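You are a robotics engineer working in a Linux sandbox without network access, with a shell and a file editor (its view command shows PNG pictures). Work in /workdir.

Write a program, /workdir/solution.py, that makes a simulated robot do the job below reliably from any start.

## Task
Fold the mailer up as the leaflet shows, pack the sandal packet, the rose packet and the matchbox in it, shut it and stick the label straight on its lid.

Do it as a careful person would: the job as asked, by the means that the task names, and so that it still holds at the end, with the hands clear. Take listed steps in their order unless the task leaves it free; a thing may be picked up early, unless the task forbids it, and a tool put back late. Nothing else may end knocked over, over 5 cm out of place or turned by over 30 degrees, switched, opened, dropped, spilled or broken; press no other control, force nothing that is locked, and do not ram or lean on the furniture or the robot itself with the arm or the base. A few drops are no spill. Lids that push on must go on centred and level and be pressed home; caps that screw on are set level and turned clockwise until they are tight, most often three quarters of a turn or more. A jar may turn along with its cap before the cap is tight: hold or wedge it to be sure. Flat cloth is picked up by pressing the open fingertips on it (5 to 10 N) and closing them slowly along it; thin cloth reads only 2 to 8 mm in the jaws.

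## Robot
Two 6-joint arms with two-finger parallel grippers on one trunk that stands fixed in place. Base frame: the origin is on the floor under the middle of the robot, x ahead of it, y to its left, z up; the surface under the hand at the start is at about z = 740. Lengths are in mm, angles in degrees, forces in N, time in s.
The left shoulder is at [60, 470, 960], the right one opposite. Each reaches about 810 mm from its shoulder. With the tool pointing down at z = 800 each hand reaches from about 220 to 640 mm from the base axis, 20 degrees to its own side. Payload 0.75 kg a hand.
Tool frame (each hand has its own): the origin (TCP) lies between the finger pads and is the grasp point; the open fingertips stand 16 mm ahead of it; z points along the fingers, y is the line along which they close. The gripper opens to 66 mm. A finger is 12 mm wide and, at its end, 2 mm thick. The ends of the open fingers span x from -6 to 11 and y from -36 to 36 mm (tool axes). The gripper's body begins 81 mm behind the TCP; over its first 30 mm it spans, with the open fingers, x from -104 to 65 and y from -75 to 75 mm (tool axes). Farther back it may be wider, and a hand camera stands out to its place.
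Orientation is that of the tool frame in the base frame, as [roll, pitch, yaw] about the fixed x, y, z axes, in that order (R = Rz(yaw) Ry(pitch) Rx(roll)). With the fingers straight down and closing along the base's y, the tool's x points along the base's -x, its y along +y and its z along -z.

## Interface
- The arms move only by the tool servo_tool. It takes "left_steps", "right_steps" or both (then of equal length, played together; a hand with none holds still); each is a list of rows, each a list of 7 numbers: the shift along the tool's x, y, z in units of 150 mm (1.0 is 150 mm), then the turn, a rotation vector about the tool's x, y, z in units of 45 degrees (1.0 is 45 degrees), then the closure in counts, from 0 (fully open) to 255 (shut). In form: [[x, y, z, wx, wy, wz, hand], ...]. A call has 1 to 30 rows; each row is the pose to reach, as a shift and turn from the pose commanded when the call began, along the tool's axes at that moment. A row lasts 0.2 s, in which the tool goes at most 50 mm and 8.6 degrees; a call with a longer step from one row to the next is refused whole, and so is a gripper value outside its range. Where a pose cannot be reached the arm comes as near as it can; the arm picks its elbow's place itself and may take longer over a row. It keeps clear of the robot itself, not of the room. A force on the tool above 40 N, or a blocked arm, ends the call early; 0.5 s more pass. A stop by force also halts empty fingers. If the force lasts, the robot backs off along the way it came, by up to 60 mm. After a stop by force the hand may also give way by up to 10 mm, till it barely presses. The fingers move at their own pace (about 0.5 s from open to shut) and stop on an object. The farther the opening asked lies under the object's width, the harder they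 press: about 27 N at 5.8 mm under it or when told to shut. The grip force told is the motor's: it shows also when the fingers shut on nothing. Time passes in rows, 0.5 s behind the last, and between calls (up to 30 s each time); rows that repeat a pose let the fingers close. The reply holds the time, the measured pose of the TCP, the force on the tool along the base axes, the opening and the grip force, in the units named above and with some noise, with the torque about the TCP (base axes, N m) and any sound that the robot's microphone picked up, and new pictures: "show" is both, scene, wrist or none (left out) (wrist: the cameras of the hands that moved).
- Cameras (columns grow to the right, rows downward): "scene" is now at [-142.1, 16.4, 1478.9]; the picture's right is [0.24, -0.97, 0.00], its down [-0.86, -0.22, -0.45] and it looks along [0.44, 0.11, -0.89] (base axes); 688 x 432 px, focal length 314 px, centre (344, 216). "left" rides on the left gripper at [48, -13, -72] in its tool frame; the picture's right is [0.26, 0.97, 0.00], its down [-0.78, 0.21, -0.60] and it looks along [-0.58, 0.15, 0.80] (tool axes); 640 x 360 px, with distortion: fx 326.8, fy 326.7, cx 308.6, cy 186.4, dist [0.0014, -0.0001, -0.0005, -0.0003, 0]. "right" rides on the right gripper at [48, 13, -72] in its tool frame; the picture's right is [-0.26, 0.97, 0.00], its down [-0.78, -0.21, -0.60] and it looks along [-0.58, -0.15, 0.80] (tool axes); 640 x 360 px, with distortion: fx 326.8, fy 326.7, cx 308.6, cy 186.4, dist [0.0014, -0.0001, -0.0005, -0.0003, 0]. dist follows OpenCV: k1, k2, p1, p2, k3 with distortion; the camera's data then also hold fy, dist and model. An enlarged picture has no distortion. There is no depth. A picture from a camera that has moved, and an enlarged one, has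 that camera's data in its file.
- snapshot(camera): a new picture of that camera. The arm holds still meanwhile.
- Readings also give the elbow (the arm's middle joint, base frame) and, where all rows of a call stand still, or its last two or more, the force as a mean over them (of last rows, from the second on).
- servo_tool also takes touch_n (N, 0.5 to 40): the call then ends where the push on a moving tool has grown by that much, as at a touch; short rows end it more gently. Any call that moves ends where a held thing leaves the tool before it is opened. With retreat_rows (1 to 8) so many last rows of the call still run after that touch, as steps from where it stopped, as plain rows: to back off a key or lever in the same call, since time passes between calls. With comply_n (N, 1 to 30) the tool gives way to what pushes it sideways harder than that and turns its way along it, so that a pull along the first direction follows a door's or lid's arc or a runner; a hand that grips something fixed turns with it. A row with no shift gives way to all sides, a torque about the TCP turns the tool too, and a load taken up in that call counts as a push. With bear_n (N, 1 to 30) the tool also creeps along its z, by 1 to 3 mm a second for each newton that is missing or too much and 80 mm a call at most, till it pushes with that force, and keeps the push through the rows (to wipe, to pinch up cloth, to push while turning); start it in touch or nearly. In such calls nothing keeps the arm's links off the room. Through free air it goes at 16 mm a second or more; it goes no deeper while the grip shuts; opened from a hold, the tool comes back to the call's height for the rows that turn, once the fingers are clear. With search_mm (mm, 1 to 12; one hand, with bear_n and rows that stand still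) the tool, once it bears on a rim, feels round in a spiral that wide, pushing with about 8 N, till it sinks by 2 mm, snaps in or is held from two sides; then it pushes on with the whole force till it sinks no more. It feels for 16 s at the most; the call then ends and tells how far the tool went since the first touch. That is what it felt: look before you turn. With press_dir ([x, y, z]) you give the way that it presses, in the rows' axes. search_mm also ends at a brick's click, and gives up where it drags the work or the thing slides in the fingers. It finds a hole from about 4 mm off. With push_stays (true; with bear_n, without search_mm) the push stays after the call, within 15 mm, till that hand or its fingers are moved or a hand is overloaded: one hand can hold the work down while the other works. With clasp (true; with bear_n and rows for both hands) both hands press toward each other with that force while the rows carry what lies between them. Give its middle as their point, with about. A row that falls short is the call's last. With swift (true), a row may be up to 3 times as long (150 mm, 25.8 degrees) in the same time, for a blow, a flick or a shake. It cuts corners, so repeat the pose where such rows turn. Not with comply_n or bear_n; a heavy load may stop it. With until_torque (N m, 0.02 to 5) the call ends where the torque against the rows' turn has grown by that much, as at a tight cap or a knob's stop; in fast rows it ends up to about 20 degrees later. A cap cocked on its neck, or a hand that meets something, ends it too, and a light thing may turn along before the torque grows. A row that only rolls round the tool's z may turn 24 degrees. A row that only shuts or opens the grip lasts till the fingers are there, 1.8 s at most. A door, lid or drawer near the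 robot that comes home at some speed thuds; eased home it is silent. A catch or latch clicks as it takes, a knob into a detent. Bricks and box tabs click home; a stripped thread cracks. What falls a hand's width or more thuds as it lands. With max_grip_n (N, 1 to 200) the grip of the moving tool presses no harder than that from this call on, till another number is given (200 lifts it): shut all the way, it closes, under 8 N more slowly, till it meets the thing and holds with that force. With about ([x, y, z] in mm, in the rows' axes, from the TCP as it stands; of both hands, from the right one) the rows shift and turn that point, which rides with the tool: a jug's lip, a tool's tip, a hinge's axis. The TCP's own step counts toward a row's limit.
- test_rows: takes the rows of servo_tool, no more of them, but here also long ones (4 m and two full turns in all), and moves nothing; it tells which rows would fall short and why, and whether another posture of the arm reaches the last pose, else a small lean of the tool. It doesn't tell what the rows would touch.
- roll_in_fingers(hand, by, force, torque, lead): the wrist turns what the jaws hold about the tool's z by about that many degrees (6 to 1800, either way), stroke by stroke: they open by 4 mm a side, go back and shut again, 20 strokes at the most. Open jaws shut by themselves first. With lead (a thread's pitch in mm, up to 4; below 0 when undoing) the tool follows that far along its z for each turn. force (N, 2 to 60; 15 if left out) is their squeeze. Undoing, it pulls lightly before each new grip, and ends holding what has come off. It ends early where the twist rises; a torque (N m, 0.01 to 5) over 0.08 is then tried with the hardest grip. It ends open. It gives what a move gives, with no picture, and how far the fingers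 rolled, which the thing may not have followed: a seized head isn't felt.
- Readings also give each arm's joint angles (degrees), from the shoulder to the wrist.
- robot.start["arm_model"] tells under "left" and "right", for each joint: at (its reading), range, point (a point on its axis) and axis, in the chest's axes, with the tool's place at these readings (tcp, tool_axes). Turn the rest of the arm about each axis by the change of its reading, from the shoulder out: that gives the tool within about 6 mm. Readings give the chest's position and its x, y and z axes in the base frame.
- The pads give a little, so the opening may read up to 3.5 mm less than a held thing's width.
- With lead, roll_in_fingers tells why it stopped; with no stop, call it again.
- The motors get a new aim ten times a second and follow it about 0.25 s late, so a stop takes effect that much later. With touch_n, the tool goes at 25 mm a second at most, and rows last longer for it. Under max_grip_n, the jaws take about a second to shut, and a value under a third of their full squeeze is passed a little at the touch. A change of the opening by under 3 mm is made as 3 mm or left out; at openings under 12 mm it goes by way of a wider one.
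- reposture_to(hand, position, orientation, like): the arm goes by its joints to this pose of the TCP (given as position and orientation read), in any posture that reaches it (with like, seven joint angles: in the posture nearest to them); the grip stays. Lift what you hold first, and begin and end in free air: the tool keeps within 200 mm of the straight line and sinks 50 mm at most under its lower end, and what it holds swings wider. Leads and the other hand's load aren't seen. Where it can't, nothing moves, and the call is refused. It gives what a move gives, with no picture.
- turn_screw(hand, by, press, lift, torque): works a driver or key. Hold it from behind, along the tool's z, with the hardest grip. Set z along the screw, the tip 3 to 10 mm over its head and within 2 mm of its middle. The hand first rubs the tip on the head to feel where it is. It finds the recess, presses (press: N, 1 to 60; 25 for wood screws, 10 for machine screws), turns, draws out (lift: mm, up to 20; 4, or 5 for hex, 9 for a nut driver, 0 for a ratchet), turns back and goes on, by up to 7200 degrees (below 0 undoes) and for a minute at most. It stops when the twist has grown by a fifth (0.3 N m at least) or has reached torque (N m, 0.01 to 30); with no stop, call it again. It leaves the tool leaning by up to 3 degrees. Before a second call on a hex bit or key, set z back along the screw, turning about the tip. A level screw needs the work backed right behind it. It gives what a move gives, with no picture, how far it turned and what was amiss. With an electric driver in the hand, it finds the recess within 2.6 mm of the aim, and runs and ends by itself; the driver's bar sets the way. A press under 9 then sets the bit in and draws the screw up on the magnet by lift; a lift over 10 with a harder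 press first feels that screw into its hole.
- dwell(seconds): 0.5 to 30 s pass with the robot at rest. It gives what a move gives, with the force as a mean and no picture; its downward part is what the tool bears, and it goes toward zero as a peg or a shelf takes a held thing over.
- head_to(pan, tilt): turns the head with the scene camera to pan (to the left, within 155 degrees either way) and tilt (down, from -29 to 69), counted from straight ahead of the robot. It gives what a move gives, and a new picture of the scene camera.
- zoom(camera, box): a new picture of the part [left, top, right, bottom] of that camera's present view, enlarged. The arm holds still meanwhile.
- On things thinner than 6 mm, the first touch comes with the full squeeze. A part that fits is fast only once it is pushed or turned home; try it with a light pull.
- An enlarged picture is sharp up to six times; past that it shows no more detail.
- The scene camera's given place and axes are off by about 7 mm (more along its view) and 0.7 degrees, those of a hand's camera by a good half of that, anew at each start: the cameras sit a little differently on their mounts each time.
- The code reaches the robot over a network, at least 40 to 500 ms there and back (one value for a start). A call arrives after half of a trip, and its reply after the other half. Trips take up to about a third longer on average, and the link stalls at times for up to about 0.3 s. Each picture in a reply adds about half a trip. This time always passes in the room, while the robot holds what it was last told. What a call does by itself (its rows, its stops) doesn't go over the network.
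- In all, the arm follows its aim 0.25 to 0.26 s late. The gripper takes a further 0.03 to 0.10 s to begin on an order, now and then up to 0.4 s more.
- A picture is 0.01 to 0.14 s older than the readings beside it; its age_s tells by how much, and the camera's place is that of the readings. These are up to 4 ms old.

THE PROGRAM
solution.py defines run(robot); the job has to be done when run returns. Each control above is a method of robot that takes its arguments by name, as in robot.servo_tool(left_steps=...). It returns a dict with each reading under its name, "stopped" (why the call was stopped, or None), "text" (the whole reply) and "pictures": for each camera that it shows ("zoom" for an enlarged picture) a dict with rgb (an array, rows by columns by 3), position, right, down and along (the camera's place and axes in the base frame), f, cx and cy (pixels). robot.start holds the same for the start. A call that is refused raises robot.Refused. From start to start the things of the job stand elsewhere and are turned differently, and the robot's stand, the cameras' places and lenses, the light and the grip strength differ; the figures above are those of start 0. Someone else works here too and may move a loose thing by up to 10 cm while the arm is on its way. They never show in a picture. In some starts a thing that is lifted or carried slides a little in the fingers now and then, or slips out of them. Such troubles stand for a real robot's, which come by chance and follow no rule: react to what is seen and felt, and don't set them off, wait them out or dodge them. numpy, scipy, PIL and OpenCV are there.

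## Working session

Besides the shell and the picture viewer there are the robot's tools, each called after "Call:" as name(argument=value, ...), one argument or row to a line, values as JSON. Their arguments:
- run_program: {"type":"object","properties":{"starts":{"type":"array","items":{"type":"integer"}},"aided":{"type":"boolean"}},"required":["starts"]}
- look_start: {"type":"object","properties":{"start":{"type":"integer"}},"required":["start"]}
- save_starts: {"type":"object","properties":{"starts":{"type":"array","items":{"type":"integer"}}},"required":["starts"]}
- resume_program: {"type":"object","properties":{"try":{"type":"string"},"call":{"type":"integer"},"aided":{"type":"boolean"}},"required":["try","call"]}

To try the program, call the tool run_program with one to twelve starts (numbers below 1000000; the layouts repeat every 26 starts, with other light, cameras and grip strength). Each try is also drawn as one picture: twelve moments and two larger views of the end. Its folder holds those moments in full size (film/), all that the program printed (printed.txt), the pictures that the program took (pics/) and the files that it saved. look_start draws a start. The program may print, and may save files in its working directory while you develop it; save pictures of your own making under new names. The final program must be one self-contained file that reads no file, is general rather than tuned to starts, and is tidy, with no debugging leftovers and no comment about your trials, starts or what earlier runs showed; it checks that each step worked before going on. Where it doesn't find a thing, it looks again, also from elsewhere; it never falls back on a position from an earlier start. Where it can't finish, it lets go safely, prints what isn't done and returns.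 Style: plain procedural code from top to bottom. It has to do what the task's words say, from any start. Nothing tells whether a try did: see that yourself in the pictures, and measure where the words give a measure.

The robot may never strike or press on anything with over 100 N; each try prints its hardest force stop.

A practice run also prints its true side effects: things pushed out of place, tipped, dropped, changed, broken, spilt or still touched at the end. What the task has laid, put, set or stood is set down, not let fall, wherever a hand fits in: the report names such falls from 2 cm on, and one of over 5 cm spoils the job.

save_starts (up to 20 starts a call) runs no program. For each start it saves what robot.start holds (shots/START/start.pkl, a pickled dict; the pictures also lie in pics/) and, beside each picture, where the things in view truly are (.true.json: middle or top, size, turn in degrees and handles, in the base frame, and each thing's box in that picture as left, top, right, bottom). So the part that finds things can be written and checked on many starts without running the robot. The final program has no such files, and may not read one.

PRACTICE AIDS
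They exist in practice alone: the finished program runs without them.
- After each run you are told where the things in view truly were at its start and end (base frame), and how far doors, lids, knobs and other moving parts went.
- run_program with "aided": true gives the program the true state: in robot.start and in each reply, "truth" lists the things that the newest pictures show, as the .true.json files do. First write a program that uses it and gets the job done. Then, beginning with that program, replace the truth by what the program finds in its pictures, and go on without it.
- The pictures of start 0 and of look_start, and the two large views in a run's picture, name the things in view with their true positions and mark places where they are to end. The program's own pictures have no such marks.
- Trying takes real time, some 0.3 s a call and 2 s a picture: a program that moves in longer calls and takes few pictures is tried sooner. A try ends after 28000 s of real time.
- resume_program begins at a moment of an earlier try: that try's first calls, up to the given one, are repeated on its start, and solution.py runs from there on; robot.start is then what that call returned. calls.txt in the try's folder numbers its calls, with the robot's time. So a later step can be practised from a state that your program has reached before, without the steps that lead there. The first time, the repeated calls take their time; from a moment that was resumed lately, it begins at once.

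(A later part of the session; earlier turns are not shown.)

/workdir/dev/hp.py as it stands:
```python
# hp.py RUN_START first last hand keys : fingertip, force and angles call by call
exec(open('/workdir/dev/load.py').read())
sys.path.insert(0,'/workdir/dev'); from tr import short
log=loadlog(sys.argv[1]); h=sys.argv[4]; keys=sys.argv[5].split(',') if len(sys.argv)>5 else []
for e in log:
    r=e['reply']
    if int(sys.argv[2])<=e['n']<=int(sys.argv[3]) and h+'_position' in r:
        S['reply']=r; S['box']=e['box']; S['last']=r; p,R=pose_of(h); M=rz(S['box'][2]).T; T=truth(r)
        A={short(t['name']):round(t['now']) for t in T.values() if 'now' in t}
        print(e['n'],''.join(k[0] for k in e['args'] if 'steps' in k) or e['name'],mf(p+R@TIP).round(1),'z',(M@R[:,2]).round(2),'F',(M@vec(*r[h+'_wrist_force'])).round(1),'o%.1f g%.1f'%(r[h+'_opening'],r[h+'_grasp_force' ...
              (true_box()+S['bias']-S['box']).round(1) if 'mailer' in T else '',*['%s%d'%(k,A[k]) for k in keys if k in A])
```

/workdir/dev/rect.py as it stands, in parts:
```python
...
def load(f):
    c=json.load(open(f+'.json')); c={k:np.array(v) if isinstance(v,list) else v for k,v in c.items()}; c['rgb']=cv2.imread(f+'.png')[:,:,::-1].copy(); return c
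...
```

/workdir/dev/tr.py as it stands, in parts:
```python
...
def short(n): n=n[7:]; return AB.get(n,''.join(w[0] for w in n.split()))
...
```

```bash
cd /workdir; for s in 26 42; do echo == $s; sed -n '/after lock_sides/,/after pack_goods/p' runs/075_start$s/notes.txt | cut -c1-200 | tail -22; done
```

```text
== 26
[324] look 0.91 [370.1 -11.  -92.1] 
[325]   packed? sandal packet 1.07 {'sand': [-42.0, 4.0, 13.0, 0, 0], 'rose': [241.0, 265.0, 11.0, 2, 0], 'matc': [169.0, 277.0, 8.0, -23, 0]}
[326] rose packet [1.0, 1.0] [ 625.  -260.3  -89.9] err [-3.  -0.3  0.1]
[328]   hover rose packet 54 [0.81, 0.81] [-0.8 -0.9  0.5] r tip [236.7 261.   31.7] lag [2.8 2.9 2.3] F [-0.3  1.7  3.7] o54.0
[329]   settled r tip [239.2 262.7  30.4] lag [1.2 0.8 1.6] F [ 1.1 -1.1  1.8] o54.0
[331] rose packet r tip [240.2 263.    5.6] lag [0.2 0.4 2.4] F [-2.3  1.6  5.1] o37.0 8.4
[336]   settled r tip [ 1.1  2.5 34. ] lag [-1.   1.4  1.5] F [ 7.3 -3.7  1.6] o37.0
[337] rose packet r tip [-0.3  2.7 13.7] lag [ 0.2  1.3 -4.7] F [ 8.5 -6.  11.1] o37.0
[341] look 0.9 [371.5  -5.1 -92.9] 
[342]   packed? rose packet 1.06 {'sand': [-45.0, 5.0, 13.0, -1, 0], 'rose': [7.0, 5.0, 13.0, 1, 0], 'matc': [171.0, 278.0, 8.0, -22, 0]}
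[343] matchbox [1.0, 1.0] [ 640.  -188.4 -114.5] err [-3.  -0.4  0.5]
[343] aside matchbox [ 640.  -188.4 -114.5] (0, 30, 0) [ 445. -245.  120.]
[345]   hover matchbox 61 [0.8, 0.8] [-1.4 -0.5 -0. ] r tip [168.2 275.   26. ] lag [1.4 2.2 3. ] F [ 1.2 -1.2  3.7] o60.8
[346]   settled r tip [170.3 275.8  24.1] lag [-0.2  0.3  2.8] F [-9.4 11.5 -2.7] o60.8
[348] matchbox r tip [167.9 278.2   9. ] lag [ 2.1 -2.  -1. ] F [ 6.8 -7.8  2.7] o36.4 7.3
[352]   settled r tip [237.7  84.4  33.3] lag [-1.8  0.9  0.7] F [ 5.4 -6.8  2.4] o36.4
[353] matchbox r tip [233.7  89.6  10.3] lag [ 2.1 -4.1 -3. ] F [  7.6 -11.7   2.1] o36.4
[357] matchbox [1.0, 1.0] [ 450.5 -242.   118.9] err [-2.5 -1.  -0.1]
[358] look 0.9 [371.5  -5.1 -92.9] 
[359]   packed? matchbox 2.3 {'sand': [-45.0, 5.0, 13.0, -1, 0], 'rose': [7.0, 5.0, 13.0, 1, 0], 'matc': [233.0, 91.0, 8.0, 32, 0]}
[359] == checkpoint packed [374, -3, 741] y-93 t0 
[359] == checkpoint after pack_goods [374, -3, 741] y-93 t0 
== 42
[296] sandal packet [1.0, 1.0] [ 395.8 -246.4  -60.1] err [-4.2  1.6 -0.1]
[298]   hover sandal packet 62 [0.92, 0.92] [ 1.4 -0.7 -0.1] r tip [231.   26.9  32.8] lag [1.6 2.3 1.2] F [0.1 2.3 3.1] o61.7
[299]   settled r tip [231.7  30.   32.3] lag [ 1.6  0.4 -0.3] F [ 4.9 -7.1  1.4] o61.7
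[301] sandal packet r tip [232.8  30.4   7.7] lag [ 0.5 -0.1  0.3] F [-0.6 -0.2  3.4] o37.3 7.3
[306]   settled r tip [-43.7   2.2  35.1] lag [-1.2  1.8  3.6] F [10.8 -5.4  1.6] o37.3
[307] sandal packet r tip [-45.3   3.5  12.4] lag [ 0.3  0.6 -0.2] F [ 0.1 -0.6  6.2] o37.3
[311] look 0.91 [367.  -13.2 -90. ] 
[312]   packed? sandal packet 1.36 {'sand': [-43.0, 4.0, 13.0, 1, 0], 'rose': [187.0, 124.0, 11.0, -5, 0], 'matc': [277.0, 243.0, 8.0, 30, 0]}
[313] rose packet [1.0, 1.0] [ 488.9 -200.3  -94.6] err [-4.1  0.7  0.4]
[315]   hover rose packet 62 [1.0, 1.0] [ 2.2 -0.6 -0.2] r tip [185.7 119.2  34. ] lag [1.3 2.7 0. ] F [0.3 1.5 3.1] o62.0
[316]   settled r tip [185.7 126.4  33.2] lag [ 1.9 -2.7 -1.2] F [ 5.6 -7.7  2.2] o62.0
[318] rose packet r tip [186.9 126.    7.9] lag [ 0.7 -2.4  0.1] F [ 1.9 -3.4  4.2] o37.3 7.2
[323]   settled r tip [ 3.   3.7 32.6] lag [-2.9  0.3  2.8] F [ 7.4 -4.5  2.7] o37.0
[324] rose packet r tip [ 1.4  6.3 13.1] lag [-1.4 -2.2 -4. ] F [11.  -6.5 11.4] o37.0
[328] look 0.91 [367.2 -12.4 -90. ] 
[329]   packed? rose packet 1.06 {'sand': [-48.0, 5.0, 13.0, 0, 0], 'rose': [1.0, 5.0, 13.0, 0, 0], 'matc': [277.0, 243.0, 8.0, 30, 0]}
[330] matchbox [1.0, 1.0] [ 607.  -289.6  -60.7] err [-5.   1.4 -0.7]
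[332]   hover matchbox 61 [0.0, 0.0] None r tip [273.4 236.7  26.8] lag [3.5 3.2 2.3] F [0.3 0.6 3.4] o61.1
[334] look 0.91 [367.2 -12.4 -90. ] 
[335]   packed? matchbox 1.96 {'sand': [-48.0, 5.0, 13.0, 0, 0], 'rose': [1.0, 5.0, 13.0, 0, 0], 'matc': [248.0, 336.0, 8.0, 28, 0]}
[335] == checkpoint packed [370, -13, 741] y-90 t0 
[335] == checkpoint after pack_goods [370, -13, 741] y-90 t0 
```

```bash
cd /workdir && for s in 18 40; do echo == $s; grep -B6 -A6 '!!' runs/075_start$s/notes.txt | cut -c1-220 | head -40; done; grep -h '!!' runs/075_start*/notes.txt | cut -c1-100 | awk '{$1=""; print}' | sort | uniq -c
```

```text
== 18
[93]   pry l tip [-35.6 -71.1  12.9] lag [0.5 1.2 0.6] F [-8.8 -6.7 17.4] o43.7
[99] look 0.94 [359.3   3.6 -89.9] front=19?
[99] == checkpoint pried [352, 3, 741] y-90 t0 iL=0 iR=0
[105]   raise_front_wall l tip [-33.  -20.5  40.1] lag [-0.7 -2.3 -3. ] F [-6.2 -8.8  4.1] o65.9
[106]   raise_front_wall l tip [-33.5 -53.3  24. ] lag [-1.5  0.3  0.6] F [12.7  7.7 -6.6] o0.8
[113]   crease_back_wall l tip [-32.4 116.1 108.6] lag [-2.6  0.9 -0.6] F [ -6.8 -13.9   4.7] o0.8
[123]   !! stopped in row 1 (right hand): the force on the tool passed its limit at 40 N (the readings are from after the stop); the commanded pose is now the measured one
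[125]   crease_front_wall l tip [-34.2  -9.3  27.6] lag [-0.7 -0.8 -1.5] F [-5.4 -8.6  3.7] o40.2
[132] look 0.89 [360.    5.6 -90.5] front=79? back=59?
[132] == checkpoint walls [353, 5, 741] y-90 t0 tL=0 iL=0 iR=1
[138]   fold_ear l tip [-62.5  15.5  18.6] lag [-0.5 -0.4 -1.6] F [-7.2 -7.2  2.3] o49.7
[143]   fold_ear l tip [-63.1 -34.7  19.5] lag [ 0.2 -1.3 -2.5] F [-0.9  0.9  2. ] o0.0
[150] look 0.92 [360.    6.  -90.5] front=72? back=62? lbe=89? lfe=84?
--
[232]   draw_back_wall l tip [-83.2   4.8  42.4] lag [ 1.2 -0.3 -1.2] F [ 2.9  4.1 13.8] o39.4
[233]   glance 0.92 [-0.  -0.6  0.1] front=86.0(85.8) back=88.4(nan) left outer=50.2(49.5)
[238]   glance 0.83 [-0.2 -1.4  0.4] front=86.1(85.9) back=88.4(88.3) left outer=47.7(47.3)
[242]   roll_side r tip [119.5  -5.8  71.4] lag [ 4.4  2.9 -4. ] F [ 7.3 -4.   1.7] o45.9
[243]   roll_side r tip [94.8 -5.5 63.2] lag [-0.8  2.5  0.5] F [10.2 -4.8  2.7] o45.6
[244]   roll_side r tip [76.  -1.2 36.4] lag [-2.3 -1.7 -0.7] F [ 6.9 -4.4  3.7] o41.6
[245]   !! stopped in row 16 (right hand): the held thing left the tool; the commanded pose is now the measured one
[246]   roll_side r tip [86.1 -4.4 20.6] lag [-1.8  1.4  2.4] F [ 2.  -2.1 -0.2] o7.3
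[248]   sound heard click
[248]   seat_side r tip [86.1 -4.5 11.6] lag [-2.7  1.5  2.4] F [-0.7 -0.   6.2] o6.2
[256] look 0.91 [363.4   1.7 -90.6] front=87? back=89? ro=89? rt=81? ri=93? lfe=83? lbe=86? lo=38?
[256] == checkpoint locked [356, 1, 741] y-90 t0 tL=1 iL=13 wL=0 wR=0
[263]   roll_side l tip [-118.5   -5.8   70.9] lag [-5.3  2.9 -3.5] F [-7.9 -5.   2.1] o45.9
[264]   roll_side l tip [-94.3  -4.6  62.8] lag [0.3 1.6 0.9] F [-10.   -5.6   2.1] o45.9
[265]   roll_side l tip [-75.7  -1.   35.4] lag [ 2.1 -1.9  0.2] F [-7.2 -4.5  4.3] o42.1
[266]   !! stopped in row 16 (left hand): the held thing left the tool; the commanded pose is now the measured one
[267]   roll_side l tip [-85.4  -2.9  21.2] lag [ 1.1 -0.   1.9] F [-0.8 -0.3  0. ] o8.6
[269]   sound heard click
[269]   seat_side l tip [-84.9  -4.   12.4] lag [1.5 1.  1.6] F [-0.3 -0.3  6.3] o6.5
[278] look 0.91 [363.5   4.6 -90.5] front=89? back=89? lo=89? lt=81? li=93? rfe=89? rbe=89? ro=89?
[278] == checkpoint locked [357, 4, 741] y-90 t0 wL=0 wR=0
[278] == checkpoint after lock_sides [357, 4, 741] y-90 t0 wL=0 wR=0
== 40
[228] pry -1.55 52.5 45.6 42.3 0.0
[228]   pry r tip [155.9 -19.9  12.3] lag [-3.2 -1.9  0.2] F [ 8.2 -6.8 25.7] o42.3
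[234] look 0.93 [382.3  37.7 -90.1] rt=0? ri=3?
[241] pry -1.71 52.48 45.6 45.0 1.7
[241]   pry r tip [157.8 -18.9  12.6] lag [-4.9 -2.9 -0.4] F [ 8.6 -6.6 25.1] o45.0
[247] look 0.94 [381.9  38.5 -90.2] rt=2? ri=10?
[252]   !! stopped in row 14 (right hand): the force on the tool passed its limit at 40 N (the readings are from after the stop); the commanded pose is now the measured one
[253]   raise_side r tip [175.  -26.   13.7] lag [0. 0. 0.] F [0.2 0.2 3.1] o66.0
[255]   raise_side r tip [ 54.6 -27.3  53.4] lag [-0.8  0.8 -1.3] F [ 8.6 -5.9  2.4] o66.0
[262] look 0.94 [381.7  38.8 -90.2] front=70? back=57? ro=51? rt=3? ri=14?
[262] == checkpoint side up [378, 39, 741] y-90 t0 oL=53 tL=1 iL=9
[262] == checkpoint after raise_sides [378, 39, 741] y-90 t0 oL=53 tL=1 iL=9
[267]   glance 0.93 [ 3.4 -0.8 -0.3] front=86.8(86.0) back=58.8(58.1)
--
[297]   draw_back_wall l tip [-80.4   3.   41.9] lag [1.9 1.  0.5] F [-1.9  3.  13.3] o39.3
[298]   glance 0.88 [-0.1 -0.3 -0. ] front=86.8(86.0) back=86.0(nan) left outer=53.4(52.9)
[303]   glance 0.92 [-0.4 -0.7 -0. ] front=86.6(86.0) back=86.0(85.5) left outer=53.3(52.9)
[307]   roll_side r tip [117.7  -7.1  69.1] lag [ 5.5  4.3 -1.7] F [ 7.7 -4.7  1.5] o46.2
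[308]   roll_side r tip [94.9 -6.9 61.4] lag [-1.   3.8  2.3] F [11.2 -6.3  2.2] o45.9
[309]   roll_side r tip [74.3 -1.3 35.2] lag [-0.7 -1.5  0.5] F [ 4.  -1.7  3.8] o41.7
[310]   !! stopped in row 15 (right hand): the held thing left the tool; the commanded pose is now the measured one
[312]   roll_side r tip [87.  -5.  18.6] lag [-2.7  1.9  4.4] F [-3.8  1.1 -6.4] o9.3
[314]   sound heard click
[314]   seat_side r tip [86.6 -2.1 13.5] lag [-3.4 -0.9  0.5] F [ 6.3 -3.1  9.1] o6.3
[322] look 0.93 [385.2  33.8 -90.4] front=88? back=87? ro=89? rt=82? ri=93? lfe=97? lbe=87? lo=52?
[322] == checkpoint locked [382, 34, 741] y-90 t0 tL=1 iL=9 wL=4
[329]   roll_side l tip [-118.6   -6.6   69.4] lag [-5.3  3.7 -2. ] F [-7.7 -5.9  0.6] o45.9
[330]   roll_side l tip [-95.5  -5.1  63. ] lag [1.5 2.  0.6] F [-10.8  -7.4   2.8] o45.6
[331]   roll_side l tip [-76.1  -1.2  35.6] lag [ 2.4 -1.7  0.1] F [-7.1 -5.1  4.2] o43.5
[332]   !! stopped in row 15 (left hand): the held thing left the tool; the commanded pose is now the measured one
[334]   roll_side l tip [-85.6  -3.5  22. ] lag [1.3 0.6 1.1] F [12.1  7.  -6.5] o9.3
[336]   sound heard click
[336]   seat_side l tip [-83.9  -3.8  14.3] lag [ 0.6  0.9 -0.2] F [-0.2  0.5  6.6] o6.3
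[345] look 0.92 [386.9  36.1 -91.1] front=89? back=89? lo=89? lt=82(87) li=93? rfe=89? rbe=89? ro=89?
[345] == checkpoint locked [384, 36, 741] y-91 t0 tL=88 wL=4
[345] == checkpoint after lock_sides [384, 36, 741] y-91 t0 tL=88 wL=4
      1  !! stopped in row 1 (right hand): the force on the tool passed its limit at 40 N (the readin
      1  !! stopped in row 14 (right hand): the force on the tool passed its limit at 40 N (the readi
      5  !! stopped in row 15 (left hand): the held thing left the tool; the commanded pose is now th
      3  !! stopped in row 15 (right hand): the held thing left the tool; the commanded pose is now t
      7  !! stopped in row 16 (left hand): the held thing left the tool; the commanded pose is now th
      8  !! stopped in row 16 (right hand): the held thing left the tool; the commanded pose is now t
```

```bash
cd /workdir && for s in 29 31; do echo == $s; sed -n '/checkpoint slid/,$p' runs/075_start$s/notes.txt | cut -c1-200; done; grep -H "stuck" runs/075_start*/notes.txt | sed 's/runs.//; s/notes.txt//' | cut -c1-70
```

```text
== 29
[474] == checkpoint slid [417, -1, 741] y-89 t0 
[475] label [1.0, 1.0] [ 500.9  277.4 -114.7] err [ 3.9 -2.6  0.3]
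[476]   hover label (1, 35, -5) [0.95, 0.95] [-0.2  2.   0.1]
[479]   take_label l tip [-293.2   56.1   76.1] lag [-0.4 -0.  -1. ] F [-3.6 -6.8  8. ] o3.5
[484]   lay_label l tip [ 19.2 -12.7 101.8] lag [0.8 1.3 1. ] F [-5.1 -1.4  3. ] o0.0
[485] label ([431.0, -19.0, 822.0], -92.0, 40, [60.0, 80.0, 0.0])
[486]   lay_label l tip [ 19.8 -25.8  58.1] lag [ 0.2 -2.4 -3. ] F [-3.8 -1.3  4.8] o0.0
[509] look 0.99 [397.4  -5.4 -99.8] 
[510] stuck [1.0, 1.0] [-0.6  4.1 -2.5] {'name': 'label', 'centre': [396.0, -23.0, 789.0], 'size': [60.0, 80.0, 0.0], 'yaw': -102.0, 'tilt': 2, 'foot_top_z': [788.0, 790.0]}
[510] == checkpoint labelled [394, -3, 741] y-100 t0 
[510] == checkpoint after label_mailer [394, -3, 741] y-100 t0 
[511] end [394, -3, 741] y-100 t0 
== 31
[442] == checkpoint slid [417, 10, 741] y-90 t0 
[443] label [1.0, 1.0] [466.6 269.1 -53.5] err [ 2.6  2.1 -0.5]
[445]   hover label (1, 35, 0) [0.97, 0.97] [-1.4  0.5  0.8]
[448]   take_label l tip [-237.8   22.7   76.6] lag [-1.5  0.4 -1.6] F [ 1.5 -1.7  3.5] o3.8
[452]   lay_label l tip [ 19.3 -13.1  98.2] lag [0.6 1.6 4.6] F [-12.1  -2.6   2.2] o0.3
[453] label ([428.0, -8.0, 818.0], -90.0, 41, [60.0, 80.0, 0.0])
[454]   lay_label l tip [ 19.5 -26.1  57.4] lag [ 0.4 -2.2 -2.3] F [-3.  -1.2  5.8] o0.3
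[477] look 0.99 [396.6  11.5 -99.6] 
[478] stuck [1.0, 1.0] [-1.6  1.2  0.5] {'name': 'label', 'centre': [394.0, -9.0, 789.0], 'size': [60.0, 80.0, 0.0], 'yaw': -99.0, 'tilt': 2, 'foot_top_z': [787.0, 790.0]}
[478] == checkpoint labelled [394, 10, 741] y-100 t0 
[478] == checkpoint after label_mailer [394, 10, 741] y-100 t0 
[479] end [394, 10, 741] y-100 t0 
075_start18/:[476] stuck [1.0, 1.0] [-5.   0.7  1. ] {'name': 'label',
075_start23/:[445] stuck [1.0, 1.0] [-1.7 -0.6  0.2] {'name': 'label',
075_start26/:[457] stuck [1.0, 1.0] [-0.6  4.1 -0.1] {'name': 'label',
075_start29/:[510] stuck [1.0, 1.0] [-0.6  4.1 -2.5] {'name': 'label',
075_start30/:[482] stuck [0.79, 0.79] [-3.5  0.4  0.8] {'name': 'label
075_start31/:[478] stuck [1.0, 1.0] [-1.6  1.2  0.5] {'name': 'label',
075_start34/:[476] stuck [1.0, 1.0] [-0.2  1.   0.4] {'name': 'label',
075_start35/:[469] stuck [1.0, 1.0] [-3.2  3.9  1.3] {'name': 'label',
075_start38/:[443] stuck [1.0, 1.0] [-0.7  1.2  0.3] {'name': 'label',
075_start39/:[413] stuck [0.98, 0.98] [-3.3  1.4  0.2] {'name': 'label
075_start40/:[508] stuck [0.78, 0.78] [-4.8 -0.8  1.1] {'name': 'label
075_start42/:[433] stuck [1.0, 1.0] [-3.2  4.4  0.2] {'name': 'label',
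```

```bash
cd /workdir && python3 dev/hp.py 075_start18 116 126 right F,B | cut -c1-170; echo; python3 dev/hp.py 075_start40 248 256 right ro,rwt,riw,row | cut -c1-170; sed -n '1,/pried/p' runs/075_start40/notes.txt | grep "route\|slid\|look" | cut -c1-170
```

```text
116 r [ 64.7 176.7   2.3] z [-0.51  0.03 -0.86] F [-4.8  7.4 -4.8] o0.0 g25.9 [34.7  1.3 -1.1] F30 B72
117 r [ 63.1 178.5  79.7] z [-0.51  0.04 -0.86] F [-2.8  2.3 -6.7] o0.0 g25.4 [34.7  1.3 -1.1] F30 B72
118 r [413.  -73.3 285. ] z [-0.    0.01 -1.  ] F [-1.8  7.2  2. ] o0.0 g25.9 [34.5  1.5 -0.9] F30 B72
119 l [413.6 -74.2 285.1] z [-0.    0.01 -1.  ] F [-1.2  6.4  0.7] o0.0 g25.1 [ 1.7  2.1 -0.5] F84 B62
120 r [45.7 18.  89.9] z [-0.57 -0.02 -0.82] F [ 6.1 -5.5  2.9] o24.0 g0.2 [ 1.1  2.3 -0.5] F84 B62
121 r [46.9 18.  14.5] z [-0.57 -0.01 -0.82] F [ 5.9 -3.7  4.8] o24.0 g0.1 [ 1.1  2.3 -0.5] F84 B62
122 r [45.2 18.3  5.4] z [-0.57 -0.01 -0.82] F [-2.2  0.5 16.9] o24.0 g0.0 [ 0.9  2.3 -0.6] F84 B58
123 l [45.2 18.3  5.1] z [-0.57 -0.01 -0.82] F [-1.6  1.1  1.8] o24.0 g0.1 [ 0.9  2.3 -0.6] F57 B58
124 r [45.5 18.1  5. ] z [-0.57 -0.01 -0.82] F [-6.7  7.2 16.3] o23.8 g0.0 [ 1.1  2.3 -0.6] F56 B58
125 l [45.7 18.1  5. ] z [-0.57 -0.01 -0.82] F [-6.9  6.6 17.9] o23.8 g0.0 [ 1.1  2.3 -0.6] F132 B58
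126 dwell [45.8 18.   5.1] z [-0.57 -0.01 -0.82] F [-6.6  4.7 17.4] o23.8 g0.2 [ 1.1  2.3 -1. ] F134 B58

248 l [448.8 -96.  284.1] z [ 0.01  0.01 -1.  ] F [-1.3  4.   0.7] o51.3 g0.1 [0.5 0.4 0.1]
249 l [448.9 -96.2 284. ] z [ 0.01  0.01 -1.  ] F [-1.6  3.4  1.8] o51.3 g0.1 [0.5 0.4 0.1]
250 l [449.  -96.5 284. ] z [ 0.01  0.01 -1.  ] F [-0.5  2.3 -0.2] o51.3 g0.0 [-0.3  0.4  0. ]
251 r [177.3 -29.4  75.3] z [-0.38  0.17 -0.91] F [ 2.5 -2.9  2.6] o66.0 g0.1 [-0.3  0.4  0. ] rwt0 riw14
252 r [175.1 -25.9  13.6] z [-0.38  0.18 -0.91] F [0.6 0.2 4.3] o66.0 g0.0 [-0.5  0.3  0.1] rwt0 riw14 row0
253 l [175.  -26.   13.7] z [-0.38  0.18 -0.91] F [0.2 0.2 3.1] o66.0 g0.1 [-0.5  0.3  0.1] rwt0 riw14 row0
254 r [ 54.7 -27.3  53.4] z [-0.41  0.18 -0.9 ] F [ 8.8 -5.5  2.4] o66.0 g0.1 [-0.5  0.3  0.1] rwt1 riw15 row92
255 r [ 54.6 -27.3  53.4] z [-0.4   0.18 -0.9 ] F [ 8.6 -5.9  2.4] o66.0 g0.0 [-0.5  0.3  0.1] rwt1 riw15 row92
256 dwell [ 53.8 -27.5  53.2] z [-0.41  0.18 -0.9 ] F [ 6.6 -2.5  2. ] o66.0 g0.1 [-0.5  0.5  0.1] rwt1 riw15 row93
[23] look 0.96 [418.4 102.7 -64.4] 
[32] route [418.4 102.7 -64.4] [352.  20. -90.] 16.54
[72] look 0.96 [361.5  25.  -88.1] 
[72] slid [418.4 102.7 -64.4] [352.  20. -90.] [9.5 5.  1.9]
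[75] route [361.5  25.  -88.1] [352.  20. -90.] 16.54
[85] look 0.96 [355.9  23.7 -90.5] 
[85] slid [361.5  25.  -88.1] [352.  20. -90.] [ 3.9  3.7 -0.5]
[88] route [355.9  23.7 -90.5] [352.  20. -90.] 16.54
[101] look 0.95 [356.3  23.2 -90.4] front=7?
[101] route [356.3  23.2 -90.4] [352.  20. -90.] 16.54
[114] look 0.96 [356.1  24.3 -90.3] front=18?
```

```bash
cd /workdir && python3 dev/hp.py 075_start29 486 509 right lid | cut -c1-170; python3 dev/hp.py 075_start29 486 497 left lid | cut -c1-170
```

```text
486 l [ 407.7 -142.5  283.4] z [-0.01  0.01 -1.  ] F [ 0.2  1.8 -1.2] o0.0 g19.1 [0.2 0.3 0.6] lid91
487 r [ 20.3  14.5 139.8] z [-0.6  -0.11 -0.79] F [ 6.3 -6.7  2.1] o23.9 g0.0 [0.2 0.3 0.6] lid91
488 r [21.  13.6 61.8] z [-0.59 -0.12 -0.8 ] F [-1.5  2.4  2.9] o23.9 g0.0 [0.2 0.3 0.6] lid91
489 r [20.9 13.2 52.8] z [-0.6  -0.12 -0.79] F [ 3.  -3.7 13.2] o23.7 g0.0 [0.1 0.  0.7] lid91
490 l [21.  13.1 52.9] z [-0.59 -0.12 -0.8 ] F [ 2.5 -2.9 13.3] o23.7 g0.1 [0.1 0.  0.7] lid91
491 l [21.  13.1 52.9] z [-0.59 -0.12 -0.8 ] F [ 2.3 -3.4 12.8] o23.7 g0.1 [0.1 0.  0.7] lid91
492 l [21.  13.1 52.9] z [-0.59 -0.12 -0.8 ] F [ 2.9 -2.6 13. ] o23.7 g0.0 [0.1 0.  0.7] lid91
493 l [20.9 13.1 52.9] z [-0.59 -0.12 -0.8 ] F [ 2.3 -1.8 12.8] o23.7 g0.1 [0.1 0.  0.7] lid91
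494 l [20.9 13.1 52.9] z [-0.59 -0.12 -0.8 ] F [ 1.2 -1.9 13.1] o23.7 g0.0 [0.2 0.3 0.6] lid91
495 r [18.7 13.2 58.8] z [-0.59 -0.12 -0.8 ] F [-3.3  5.5 -7.1] o23.9 g0.0 [0.2 0.3 0.6] lid84
496 r [ 20.1  10.5 135.4] z [-0.59 -0.13 -0.79] F [-0.3  1.1 -5.6] o23.9 g0.1 [0.2 0.3 0.6] lid84
497 r [21.7 17.  89.7] z [-0.44 -0.   -0.9 ] F [ 6.1 -6.1  3.2] o32.0 g0.1 [0.2 0.3 0.6] lid84
498 r [19.5 15.6 51. ] z [-0.45 -0.   -0.89] F [-2.5  3.7 13.4] o32.0 g0.0 [0.2 0.3 0.6] lid91
499 r [ 20.7 -15.6  50.8] z [-0.45  0.   -0.9 ] F [ 0.8 -0.4 12.7] o32.2 g0.5 [-21.8  -1.3 -10.2] lid91
500 r [40.  16.8 50.9] z [-0.45  0.   -0.89] F [-3.4  3.1 12.9] o32.0 g0.0 [-21.8  -1.3 -10.2] lid91
501 r [ 41.1 -17.   50.9] z [-0.44  0.   -0.9 ] F [ 0.2  0.5 12. ] o32.2 g0.5 [-21.8  -1.3 -10.2] lid91
502 r [-0.  16.  50.5] z [-0.45 -0.   -0.89] F [ 3.9 -4.2 12.3] o31.5 g0.1 [-22.   -1.3 -10.3] lid91
503 r [  1.4 -16.5  50.5] z [-0.45  0.   -0.9 ] F [-2.   3.7 12.2] o32.0 g0.0 [-21.8  -1.3 -10.2] lid91
504 r [-25.3 -24.   49.2] z [-0.44  0.   -0.9 ] F [-5.8  4.5 11.5] o32.2 g0.9 [-22.   -1.3 -10.2] lid91
505 dwell [-25.2 -24.1  49.2] z [-0.44  0.   -0.9 ] F [-4.7  3.  11.5] o32.4 g1.1 [-22.   -1.3 -10.2] lid91
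506 r [-25.6 -24.   55.6] z [-0.44 -0.   -0.9 ] F [-1.9  1.8 -5.7] o32.0 g0.1 [-22.   -1.3 -10.2] lid91
507 r [-25.2 -22.9 133.9] z [-0.44  0.   -0.9 ] F [-2.4  1.3 -5.6] o32.0 g0.0 [-22.   -1.3 -10.2] lid91
508 r [ 405.8 -138.9  285.4] z [-0.01  0.01 -1.  ] F [-1.7  5.8  2.1] o32.0 g0.1 [-21.9  -1.7 -10.5]
486 l [ 19.8 -25.8  58.1] z [ 0.07  0.82 -0.57] F [-3.8 -1.3  4.8] o0.0 g25.0 [0.2 0.3 0.6] lid91
487 r [ 19.9 -25.9  57.8] z [ 0.07  0.82 -0.57] F [-1.5 -1.5  4.5] o0.2 g25.0 [0.2 0.3 0.6] lid91
488 r [ 20.  -25.9  57.7] z [ 0.07  0.82 -0.57] F [-1.3 -0.3  5.9] o0.2 g25.3 [0.2 0.3 0.6] lid91
489 r [ 19.9 -25.6  57.6] z [ 0.07  0.82 -0.57] F [-0.6 -0.6  5.7] o0.2 g24.7 [0.1 0.  0.7] lid91
490 l [ 21.9 -24.9  58.9] z [ 0.07  0.81 -0.58] F [-1.9 -0.5 -2.7] o10.1 g0.0 [0.1 0.  0.7] lid91
491 l [ 18.2 -53.8  54.2] z [ 0.06  0.81 -0.58] F [ 9.6  3.4 -7. ] o10.1 g0.1 [0.1 0.  0.7] lid91
492 l [ 17.7 -53.8 113.5] z [ 0.06  0.81 -0.58] F [ 1.1  1.  -5.9] o10.1 g0.0 [0.1 0.  0.7] lid91
493 l [-373.1  -54.5  261. ] z [-0.22  0.14 -0.97] F [4.  7.3 0.6] o10.1 g0.1 [0.1 0.  0.7] lid91
494 l [-414.9 -132.   283.3] z [ 0.02  0.01 -1.  ] F [1.5 6.9 1.7] o10.1 g0.1 [0.2 0.3 0.6] lid91
495 r [-415.  -132.3  283.1] z [ 0.02  0.01 -1.  ] F [2.  5.5 1.9] o10.1 g0.1 [0.2 0.3 0.6] lid84
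496 r [-415.  -132.5  283. ] z [ 0.02  0.01 -1.  ] F [1.4 5.6 1.5] o10.1 g0.1 [0.2 0.3 0.6] lid84
497 r [-415.4 -132.8  282.8] z [ 0.02  0.01 -1.  ] F [1.8 5.6 2.4] o10.1 g0.1 [0.2 0.3 0.6] lid84
```

```bash
cd /workdir && cat > dev/lidseq.py <<'E'
import sys,glob,re,pickle
sys.path.insert(0,'/workdir/dev'); from tr import short
for d in sorted(glob.glob('/workdir/runs/%s_start*'%sys.argv[1])):
    N=open(d+'/notes.txt').read(); m=re.search(r'\[(\d+)\] == checkpoint shut',N)
    if not m: continue
    a=int(m[1])-6; out=[]; last=None
    marks={int(x):k for k,pat in (('slid',r'\[(\d+)\] == checkpoint slid'),('LAY',r'\[(\d+)\] label \(')) for x in re.findall(pat,N)}
    for e in pickle.load(open(d+'/log.pkl','rb'))['log']:
        if e['n']<a: continue
        if e['n'] in marks: out.append(marks[e['n']])
        T={short(t['name']):t['now'] for t in e['reply'].get('truth',[]) if 'now' in t}
        if 'lid' in T:
            v=round(T['lid']); lastn=e['n']
            if v!=last: out.append('%d:%d'%(e['n']-a,v))
            last=v
    print(d[-7:],' '.join(out),'last seen',lastn-a,'of',e['n']-a)
E
python3 dev/lidseq.py 075; python3 dev/lidseq.py 074
```

```text
start18 0:91 14:90 slid LAY 27:92 31:91 32:92 35:90 38:92 39:91 last seen 47 of 51
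start23 0:91 14:90 slid LAY 28:91 37:90 40:91 45:92 46:91 last seen 49 of 53
start26 0:91 14:92 slid LAY 31:91 35:92 39:91 last seen 47 of 51
start29 0:91 13:84 slid LAY 28:91 37:84 40:91 last seen 49 of 53
start30 0:91 14:92 slid LAY 27:91 31:92 40:91 last seen 47 of 51
start31 0:91 13:85 slid LAY 28:91 37:84 40:91 44:90 45:91 last seen 49 of 53
start34 0:91 2:90 14:88 slid LAY 27:91 35:88 38:92 39:91 46:90 last seen 47 of 51
start35 0:91 13:85 slid LAY 27:91 last seen 47 of 51
start38 0:91 14:92 slid LAY 42:91 44:92 45:91 last seen 49 of 53
start39 0:91 14:92 slid LAY 32:91 37:92 42:91 last seen 49 of 53
start40 0:91 14:92 slid LAY 32:91 last seen 49 of 53
start42 0:91 14:88 slid LAY 27:92 30:91 35:90 38:91 last seen 47 of 51
_start1 0:91 14:88 slid LAY 26:91 35:88 38:90 39:91 41:89 43:91 last seen 45 of 49
start10 0:91 14:90 slid LAY 25:91 last seen 43 of 47
start11 0:91 14:92 slid LAY 29:91 33:92 36:91 last seen 43 of 47
start19 0:91 13:88 slid LAY 26:91 29:92 35:88 38:89 39:91 42:89 last seen 45 of 49
_start2 0:91 14:92 slid LAY 30:91 42:92 last seen 45 of 49
start21 0:91 14:90 slid LAY 26:92 38:91 39:92 40:91 41:92 43:91 last seen 45 of 49
start22 0:91 14:89 slid LAY 26:91 30:92 33:91 35:90 38:91 41:89 42:91 last seen 45 of 49
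_start6 0:91 14:92 slid LAY 29:91 42:92 last seen 45 of 49
_start7 0:91 14:90 slid LAY 26:91 29:92 35:90 38:91 39:89 40:90 41:91 last seen 45 of 49
```

```bash
cd /workdir && for d in runs/075_start*; do echo -n "${d#runs/075_} "; grep -h "packed? rose\|packed? matchbox" $d/notes.txt | tail -2 | sed "s/.*packed? //; s/\.0//g; s/'//g" | tr '\n' ' ' | cut -c1-250; echo; done; grep -h "^\[[0-9]*\] \(rose packet\|matchbox\) r tip \[ *-\?[0-9.]* " runs/075_start*/notes.txt | grep -v " o3[0-9.]* [0-9]" | awk -F'tip' '{split($2,a,/[][ ]+/); if (a[2]<60) print}' | cut -c1-110 | sort -k2,2
```

```text
start18 rose packet 1.12 {sand: [-48, 5, 13, -2, 0], rose: [4, 5, 13, 0, 0], matc: [171, 181, 8, 76, 0]} matchbox 2.91 {sand: [-47, 5, 13, -1, 0], rose: [-1, 5, 13, 1, 0], matc: [51, 4, 10, 1, 0]} 

start23 rose packet 1.1 {sand: [-47, 3, 13, 0, 0], rose: [7, 7, 13, 3, 0], matc: [290, 245, 8, -88, 0]} matchbox 2.66 {sand: [-54, 4, 13, -1, 0], rose: [-15, 10, 13, -1, 0], matc: [48, 4, 10, 1, 0]} 

start26 rose packet 16 {sand: [-45, 5, 13, -1, 0], rose: [7, 5, 13, 1, 0], matc: [171, 278, 8, -22, 0]} matchbox 2.3 {sand: [-45, 5, 13, -1, 0], rose: [7, 5, 13, 1, 0], matc: [233, 91, 8, 32, 0]} 

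start29 rose packet 16 {sand: [-46, 7, 13, -1, 0], rose: [4, 4, 13, 1, 0], matc: [158, 206, 8, -71, 0]} matchbox 2.99 {sand: [-45, 7, 13, -1, 0], rose: [-0, 5, 13, 0, 0], matc: [51, 4, 10, 0, 0]} 

start30 rose packet 19 {sand: [-48, 5, 13, 0, 0], rose: [5, 7, 13, 1, 0], matc: [285, 235, 8, 30, 0]} matchbox 2.83 {sand: [-51, 5, 13, -1, 0], rose: [-6, 10, 13, -4, 0], matc: [49, 0, 10, 0, 0]} 

start31 rose packet 1.1 {sand: [-45, 5, 13, -1, 0], rose: [9, 5, 13, 2, 0], matc: [224, 168, 8, 32, 0]} matchbox 31 {sand: [-44, 5, 13, -1, 0], rose: [8, 5, 13, 0, 0], matc: [48, 3, 10, 0, 0]} 

start34 rose packet 16 {sand: [-46, 4, 13, -1, 0], rose: [6, 3, 13, 2, 0], matc: [231, 204, 8, -14, 0]} matchbox 2.85 {sand: [-42, 4, 13, -1, 0], rose: [10, 4, 13, -2, 0], matc: [51, 2, 10, -1, 0]} 

start35 rose packet 19 {sand: [-45, 4, 13, -1, 0], rose: [5, 4, 13, 1, 0], matc: [314, 67, 8, 30, 0]} matchbox 2.7 {sand: [-48, 4, 13, -1, 0], rose: [-6, 6, 13, 2, 0], matc: [47, 1, 10, -1, 0]} 

start38 rose packet 15 {sand: [-43, 4, 13, -1, 0], rose: [7, 4, 13, 0, 0], matc: [221, 168, 8, -85, 0]} matchbox 2.66 {sand: [-40, 3, 13, 0, 0], rose: [10, 4, 13, 1, 0], matc: [49, 2, 10, 0, 0]} 

start39 rose packet 16 {sand: [-44, 9, 13, -1, 0], rose: [5, 4, 13, 1, 0], matc: [278, -39, 8, -9, 0]} matchbox 2.87 {sand: [-44, 10, 13, -2, 0], rose: [-4, 5, 13, 1, 0], matc: [49, 4, 10, -1, 0]} 

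start40 rose packet 18 {sand: [-44, 5, 13, 0, 0], rose: [6, 5, 13, 2, 0], matc: [162, 274, 8, 20, 0]} matchbox 2.92 {sand: [-42, 4, 13, 0, 0], rose: [-2, 6, 13, -1, 0], matc: [50, 4, 10, -1, 0]} 

start42 rose packet 16 {sand: [-48, 5, 13, 0, 0], rose: [1, 5, 13, 0, 0], matc: [277, 243, 8, 30, 0]} matchbox 1.96 {sand: [-48, 5, 13, 0, 0], rose: [1, 5, 13, 0, 0], matc: [248, 336, 8, 28, 0]} 

[308] matchbox r tip [42.1  5.9 24.2] lag [  2.7  -1.7 -11.9] F [ 5.9 -4.7 21.3] o36.3
[338] matchbox r tip [41.9  5.8 26.3] lag [  2.8  -1.5 -14. ] F [ 7.  -5.4 21.9] o36.3
[340] matchbox r tip [42.4  5.6 24.5] lag [  2.4  -1.4 -12.3] F [11.5 -7.  21.4] o36.3
[366] matchbox r tip [41.6  5.4 24.2] lag [  3.2  -1.2 -11.9] F [14.1 -7.2 21.1] o36.4
[373] matchbox r tip [39.1  7.2 26.4] lag [  5.6  -3.  -14.1] F [11.  -6.5 19.6] o36.4
[373] matchbox r tip [43.1  5.5 27. ] lag [  1.8  -1.3 -14.7] F [12.9 -7.3 22.9] o36.2
[373] matchbox r tip [44.1  4.6 19.8] lag [ 0.8 -0.5 -7.5] F [ 7.2 -4.9 16.6] o36.5
[379] matchbox r tip [44.1  5.5 21.1] lag [ 0.8 -1.4 -8.9] F [12.1 -7.2 18. ] o36.3
[403] matchbox r tip [41.2  7.5 23.6] lag [  3.6  -3.2 -11.2] F [ 2.4 -1.9 16.1] o36.3
[405] matchbox r tip [42.4  4.8 23.6] lag [  2.4  -0.6 -11.3] F [ 3.6 -3.5 18.5] o36.3
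[291] rose packet r tip [-0.1  3.8 14.4] lag [ 0.   0.3 -5.3] F [-1.5  1.1  9.9] o37.0
[321] rose packet r tip [-1.4  5.9 15.4] lag [ 1.2 -1.9 -6.3] F [ 7.1 -4.1 14.1] o37.0
[323] rose packet r tip [-2.2  5.6 16.1] lag [ 2.1 -1.4 -7. ] F [ 2.4 -2.2 14.2] o36.8
[324] rose packet r tip [ 1.4  6.3 13.1] lag [-1.4 -2.2 -4. ] F [11.  -6.5 11.4] o37.0
[337] rose packet r tip [-0.3  2.7 13.7] lag [ 0.2  1.3 -4.7] F [ 8.5 -6.  11.1] o37.0
[349] rose packet r tip [-0.6  4.3 13.7] lag [ 0.6 -0.2 -4.7] F [ 3.7 -3.2 11. ] o37.1
[355] rose packet r tip [1.4 5.  9.8] lag [-1.3 -0.9 -0.7] F [-0.8  0.3  6.7] o37.0
[356] rose packet r tip [-0.4  4.  10. ] lag [ 0.3  0.1 -1. ] F [-1.   0.5  7.8] o37.1
[356] rose packet r tip [2.1 3.1 7.7] lag [-2.   0.9  1.3] F [ 8.3 -3.9  7.3] o37.0
[361] rose packet r tip [-0.3  5.  11.9] lag [ 0.4 -0.9 -2.8] F [ 0.9 -0.7  9.9] o37.0
[386] rose packet r tip [ 1.   4.3 11.1] lag [-0.9 -0.2 -2. ] F [ 7.1 -4.4  8.8] o36.9
[387] rose packet r tip [2.  3.3 9. ] lag [-1.9  0.7 -0. ] F [ 8.5 -5.1  7.5] o37.0
```

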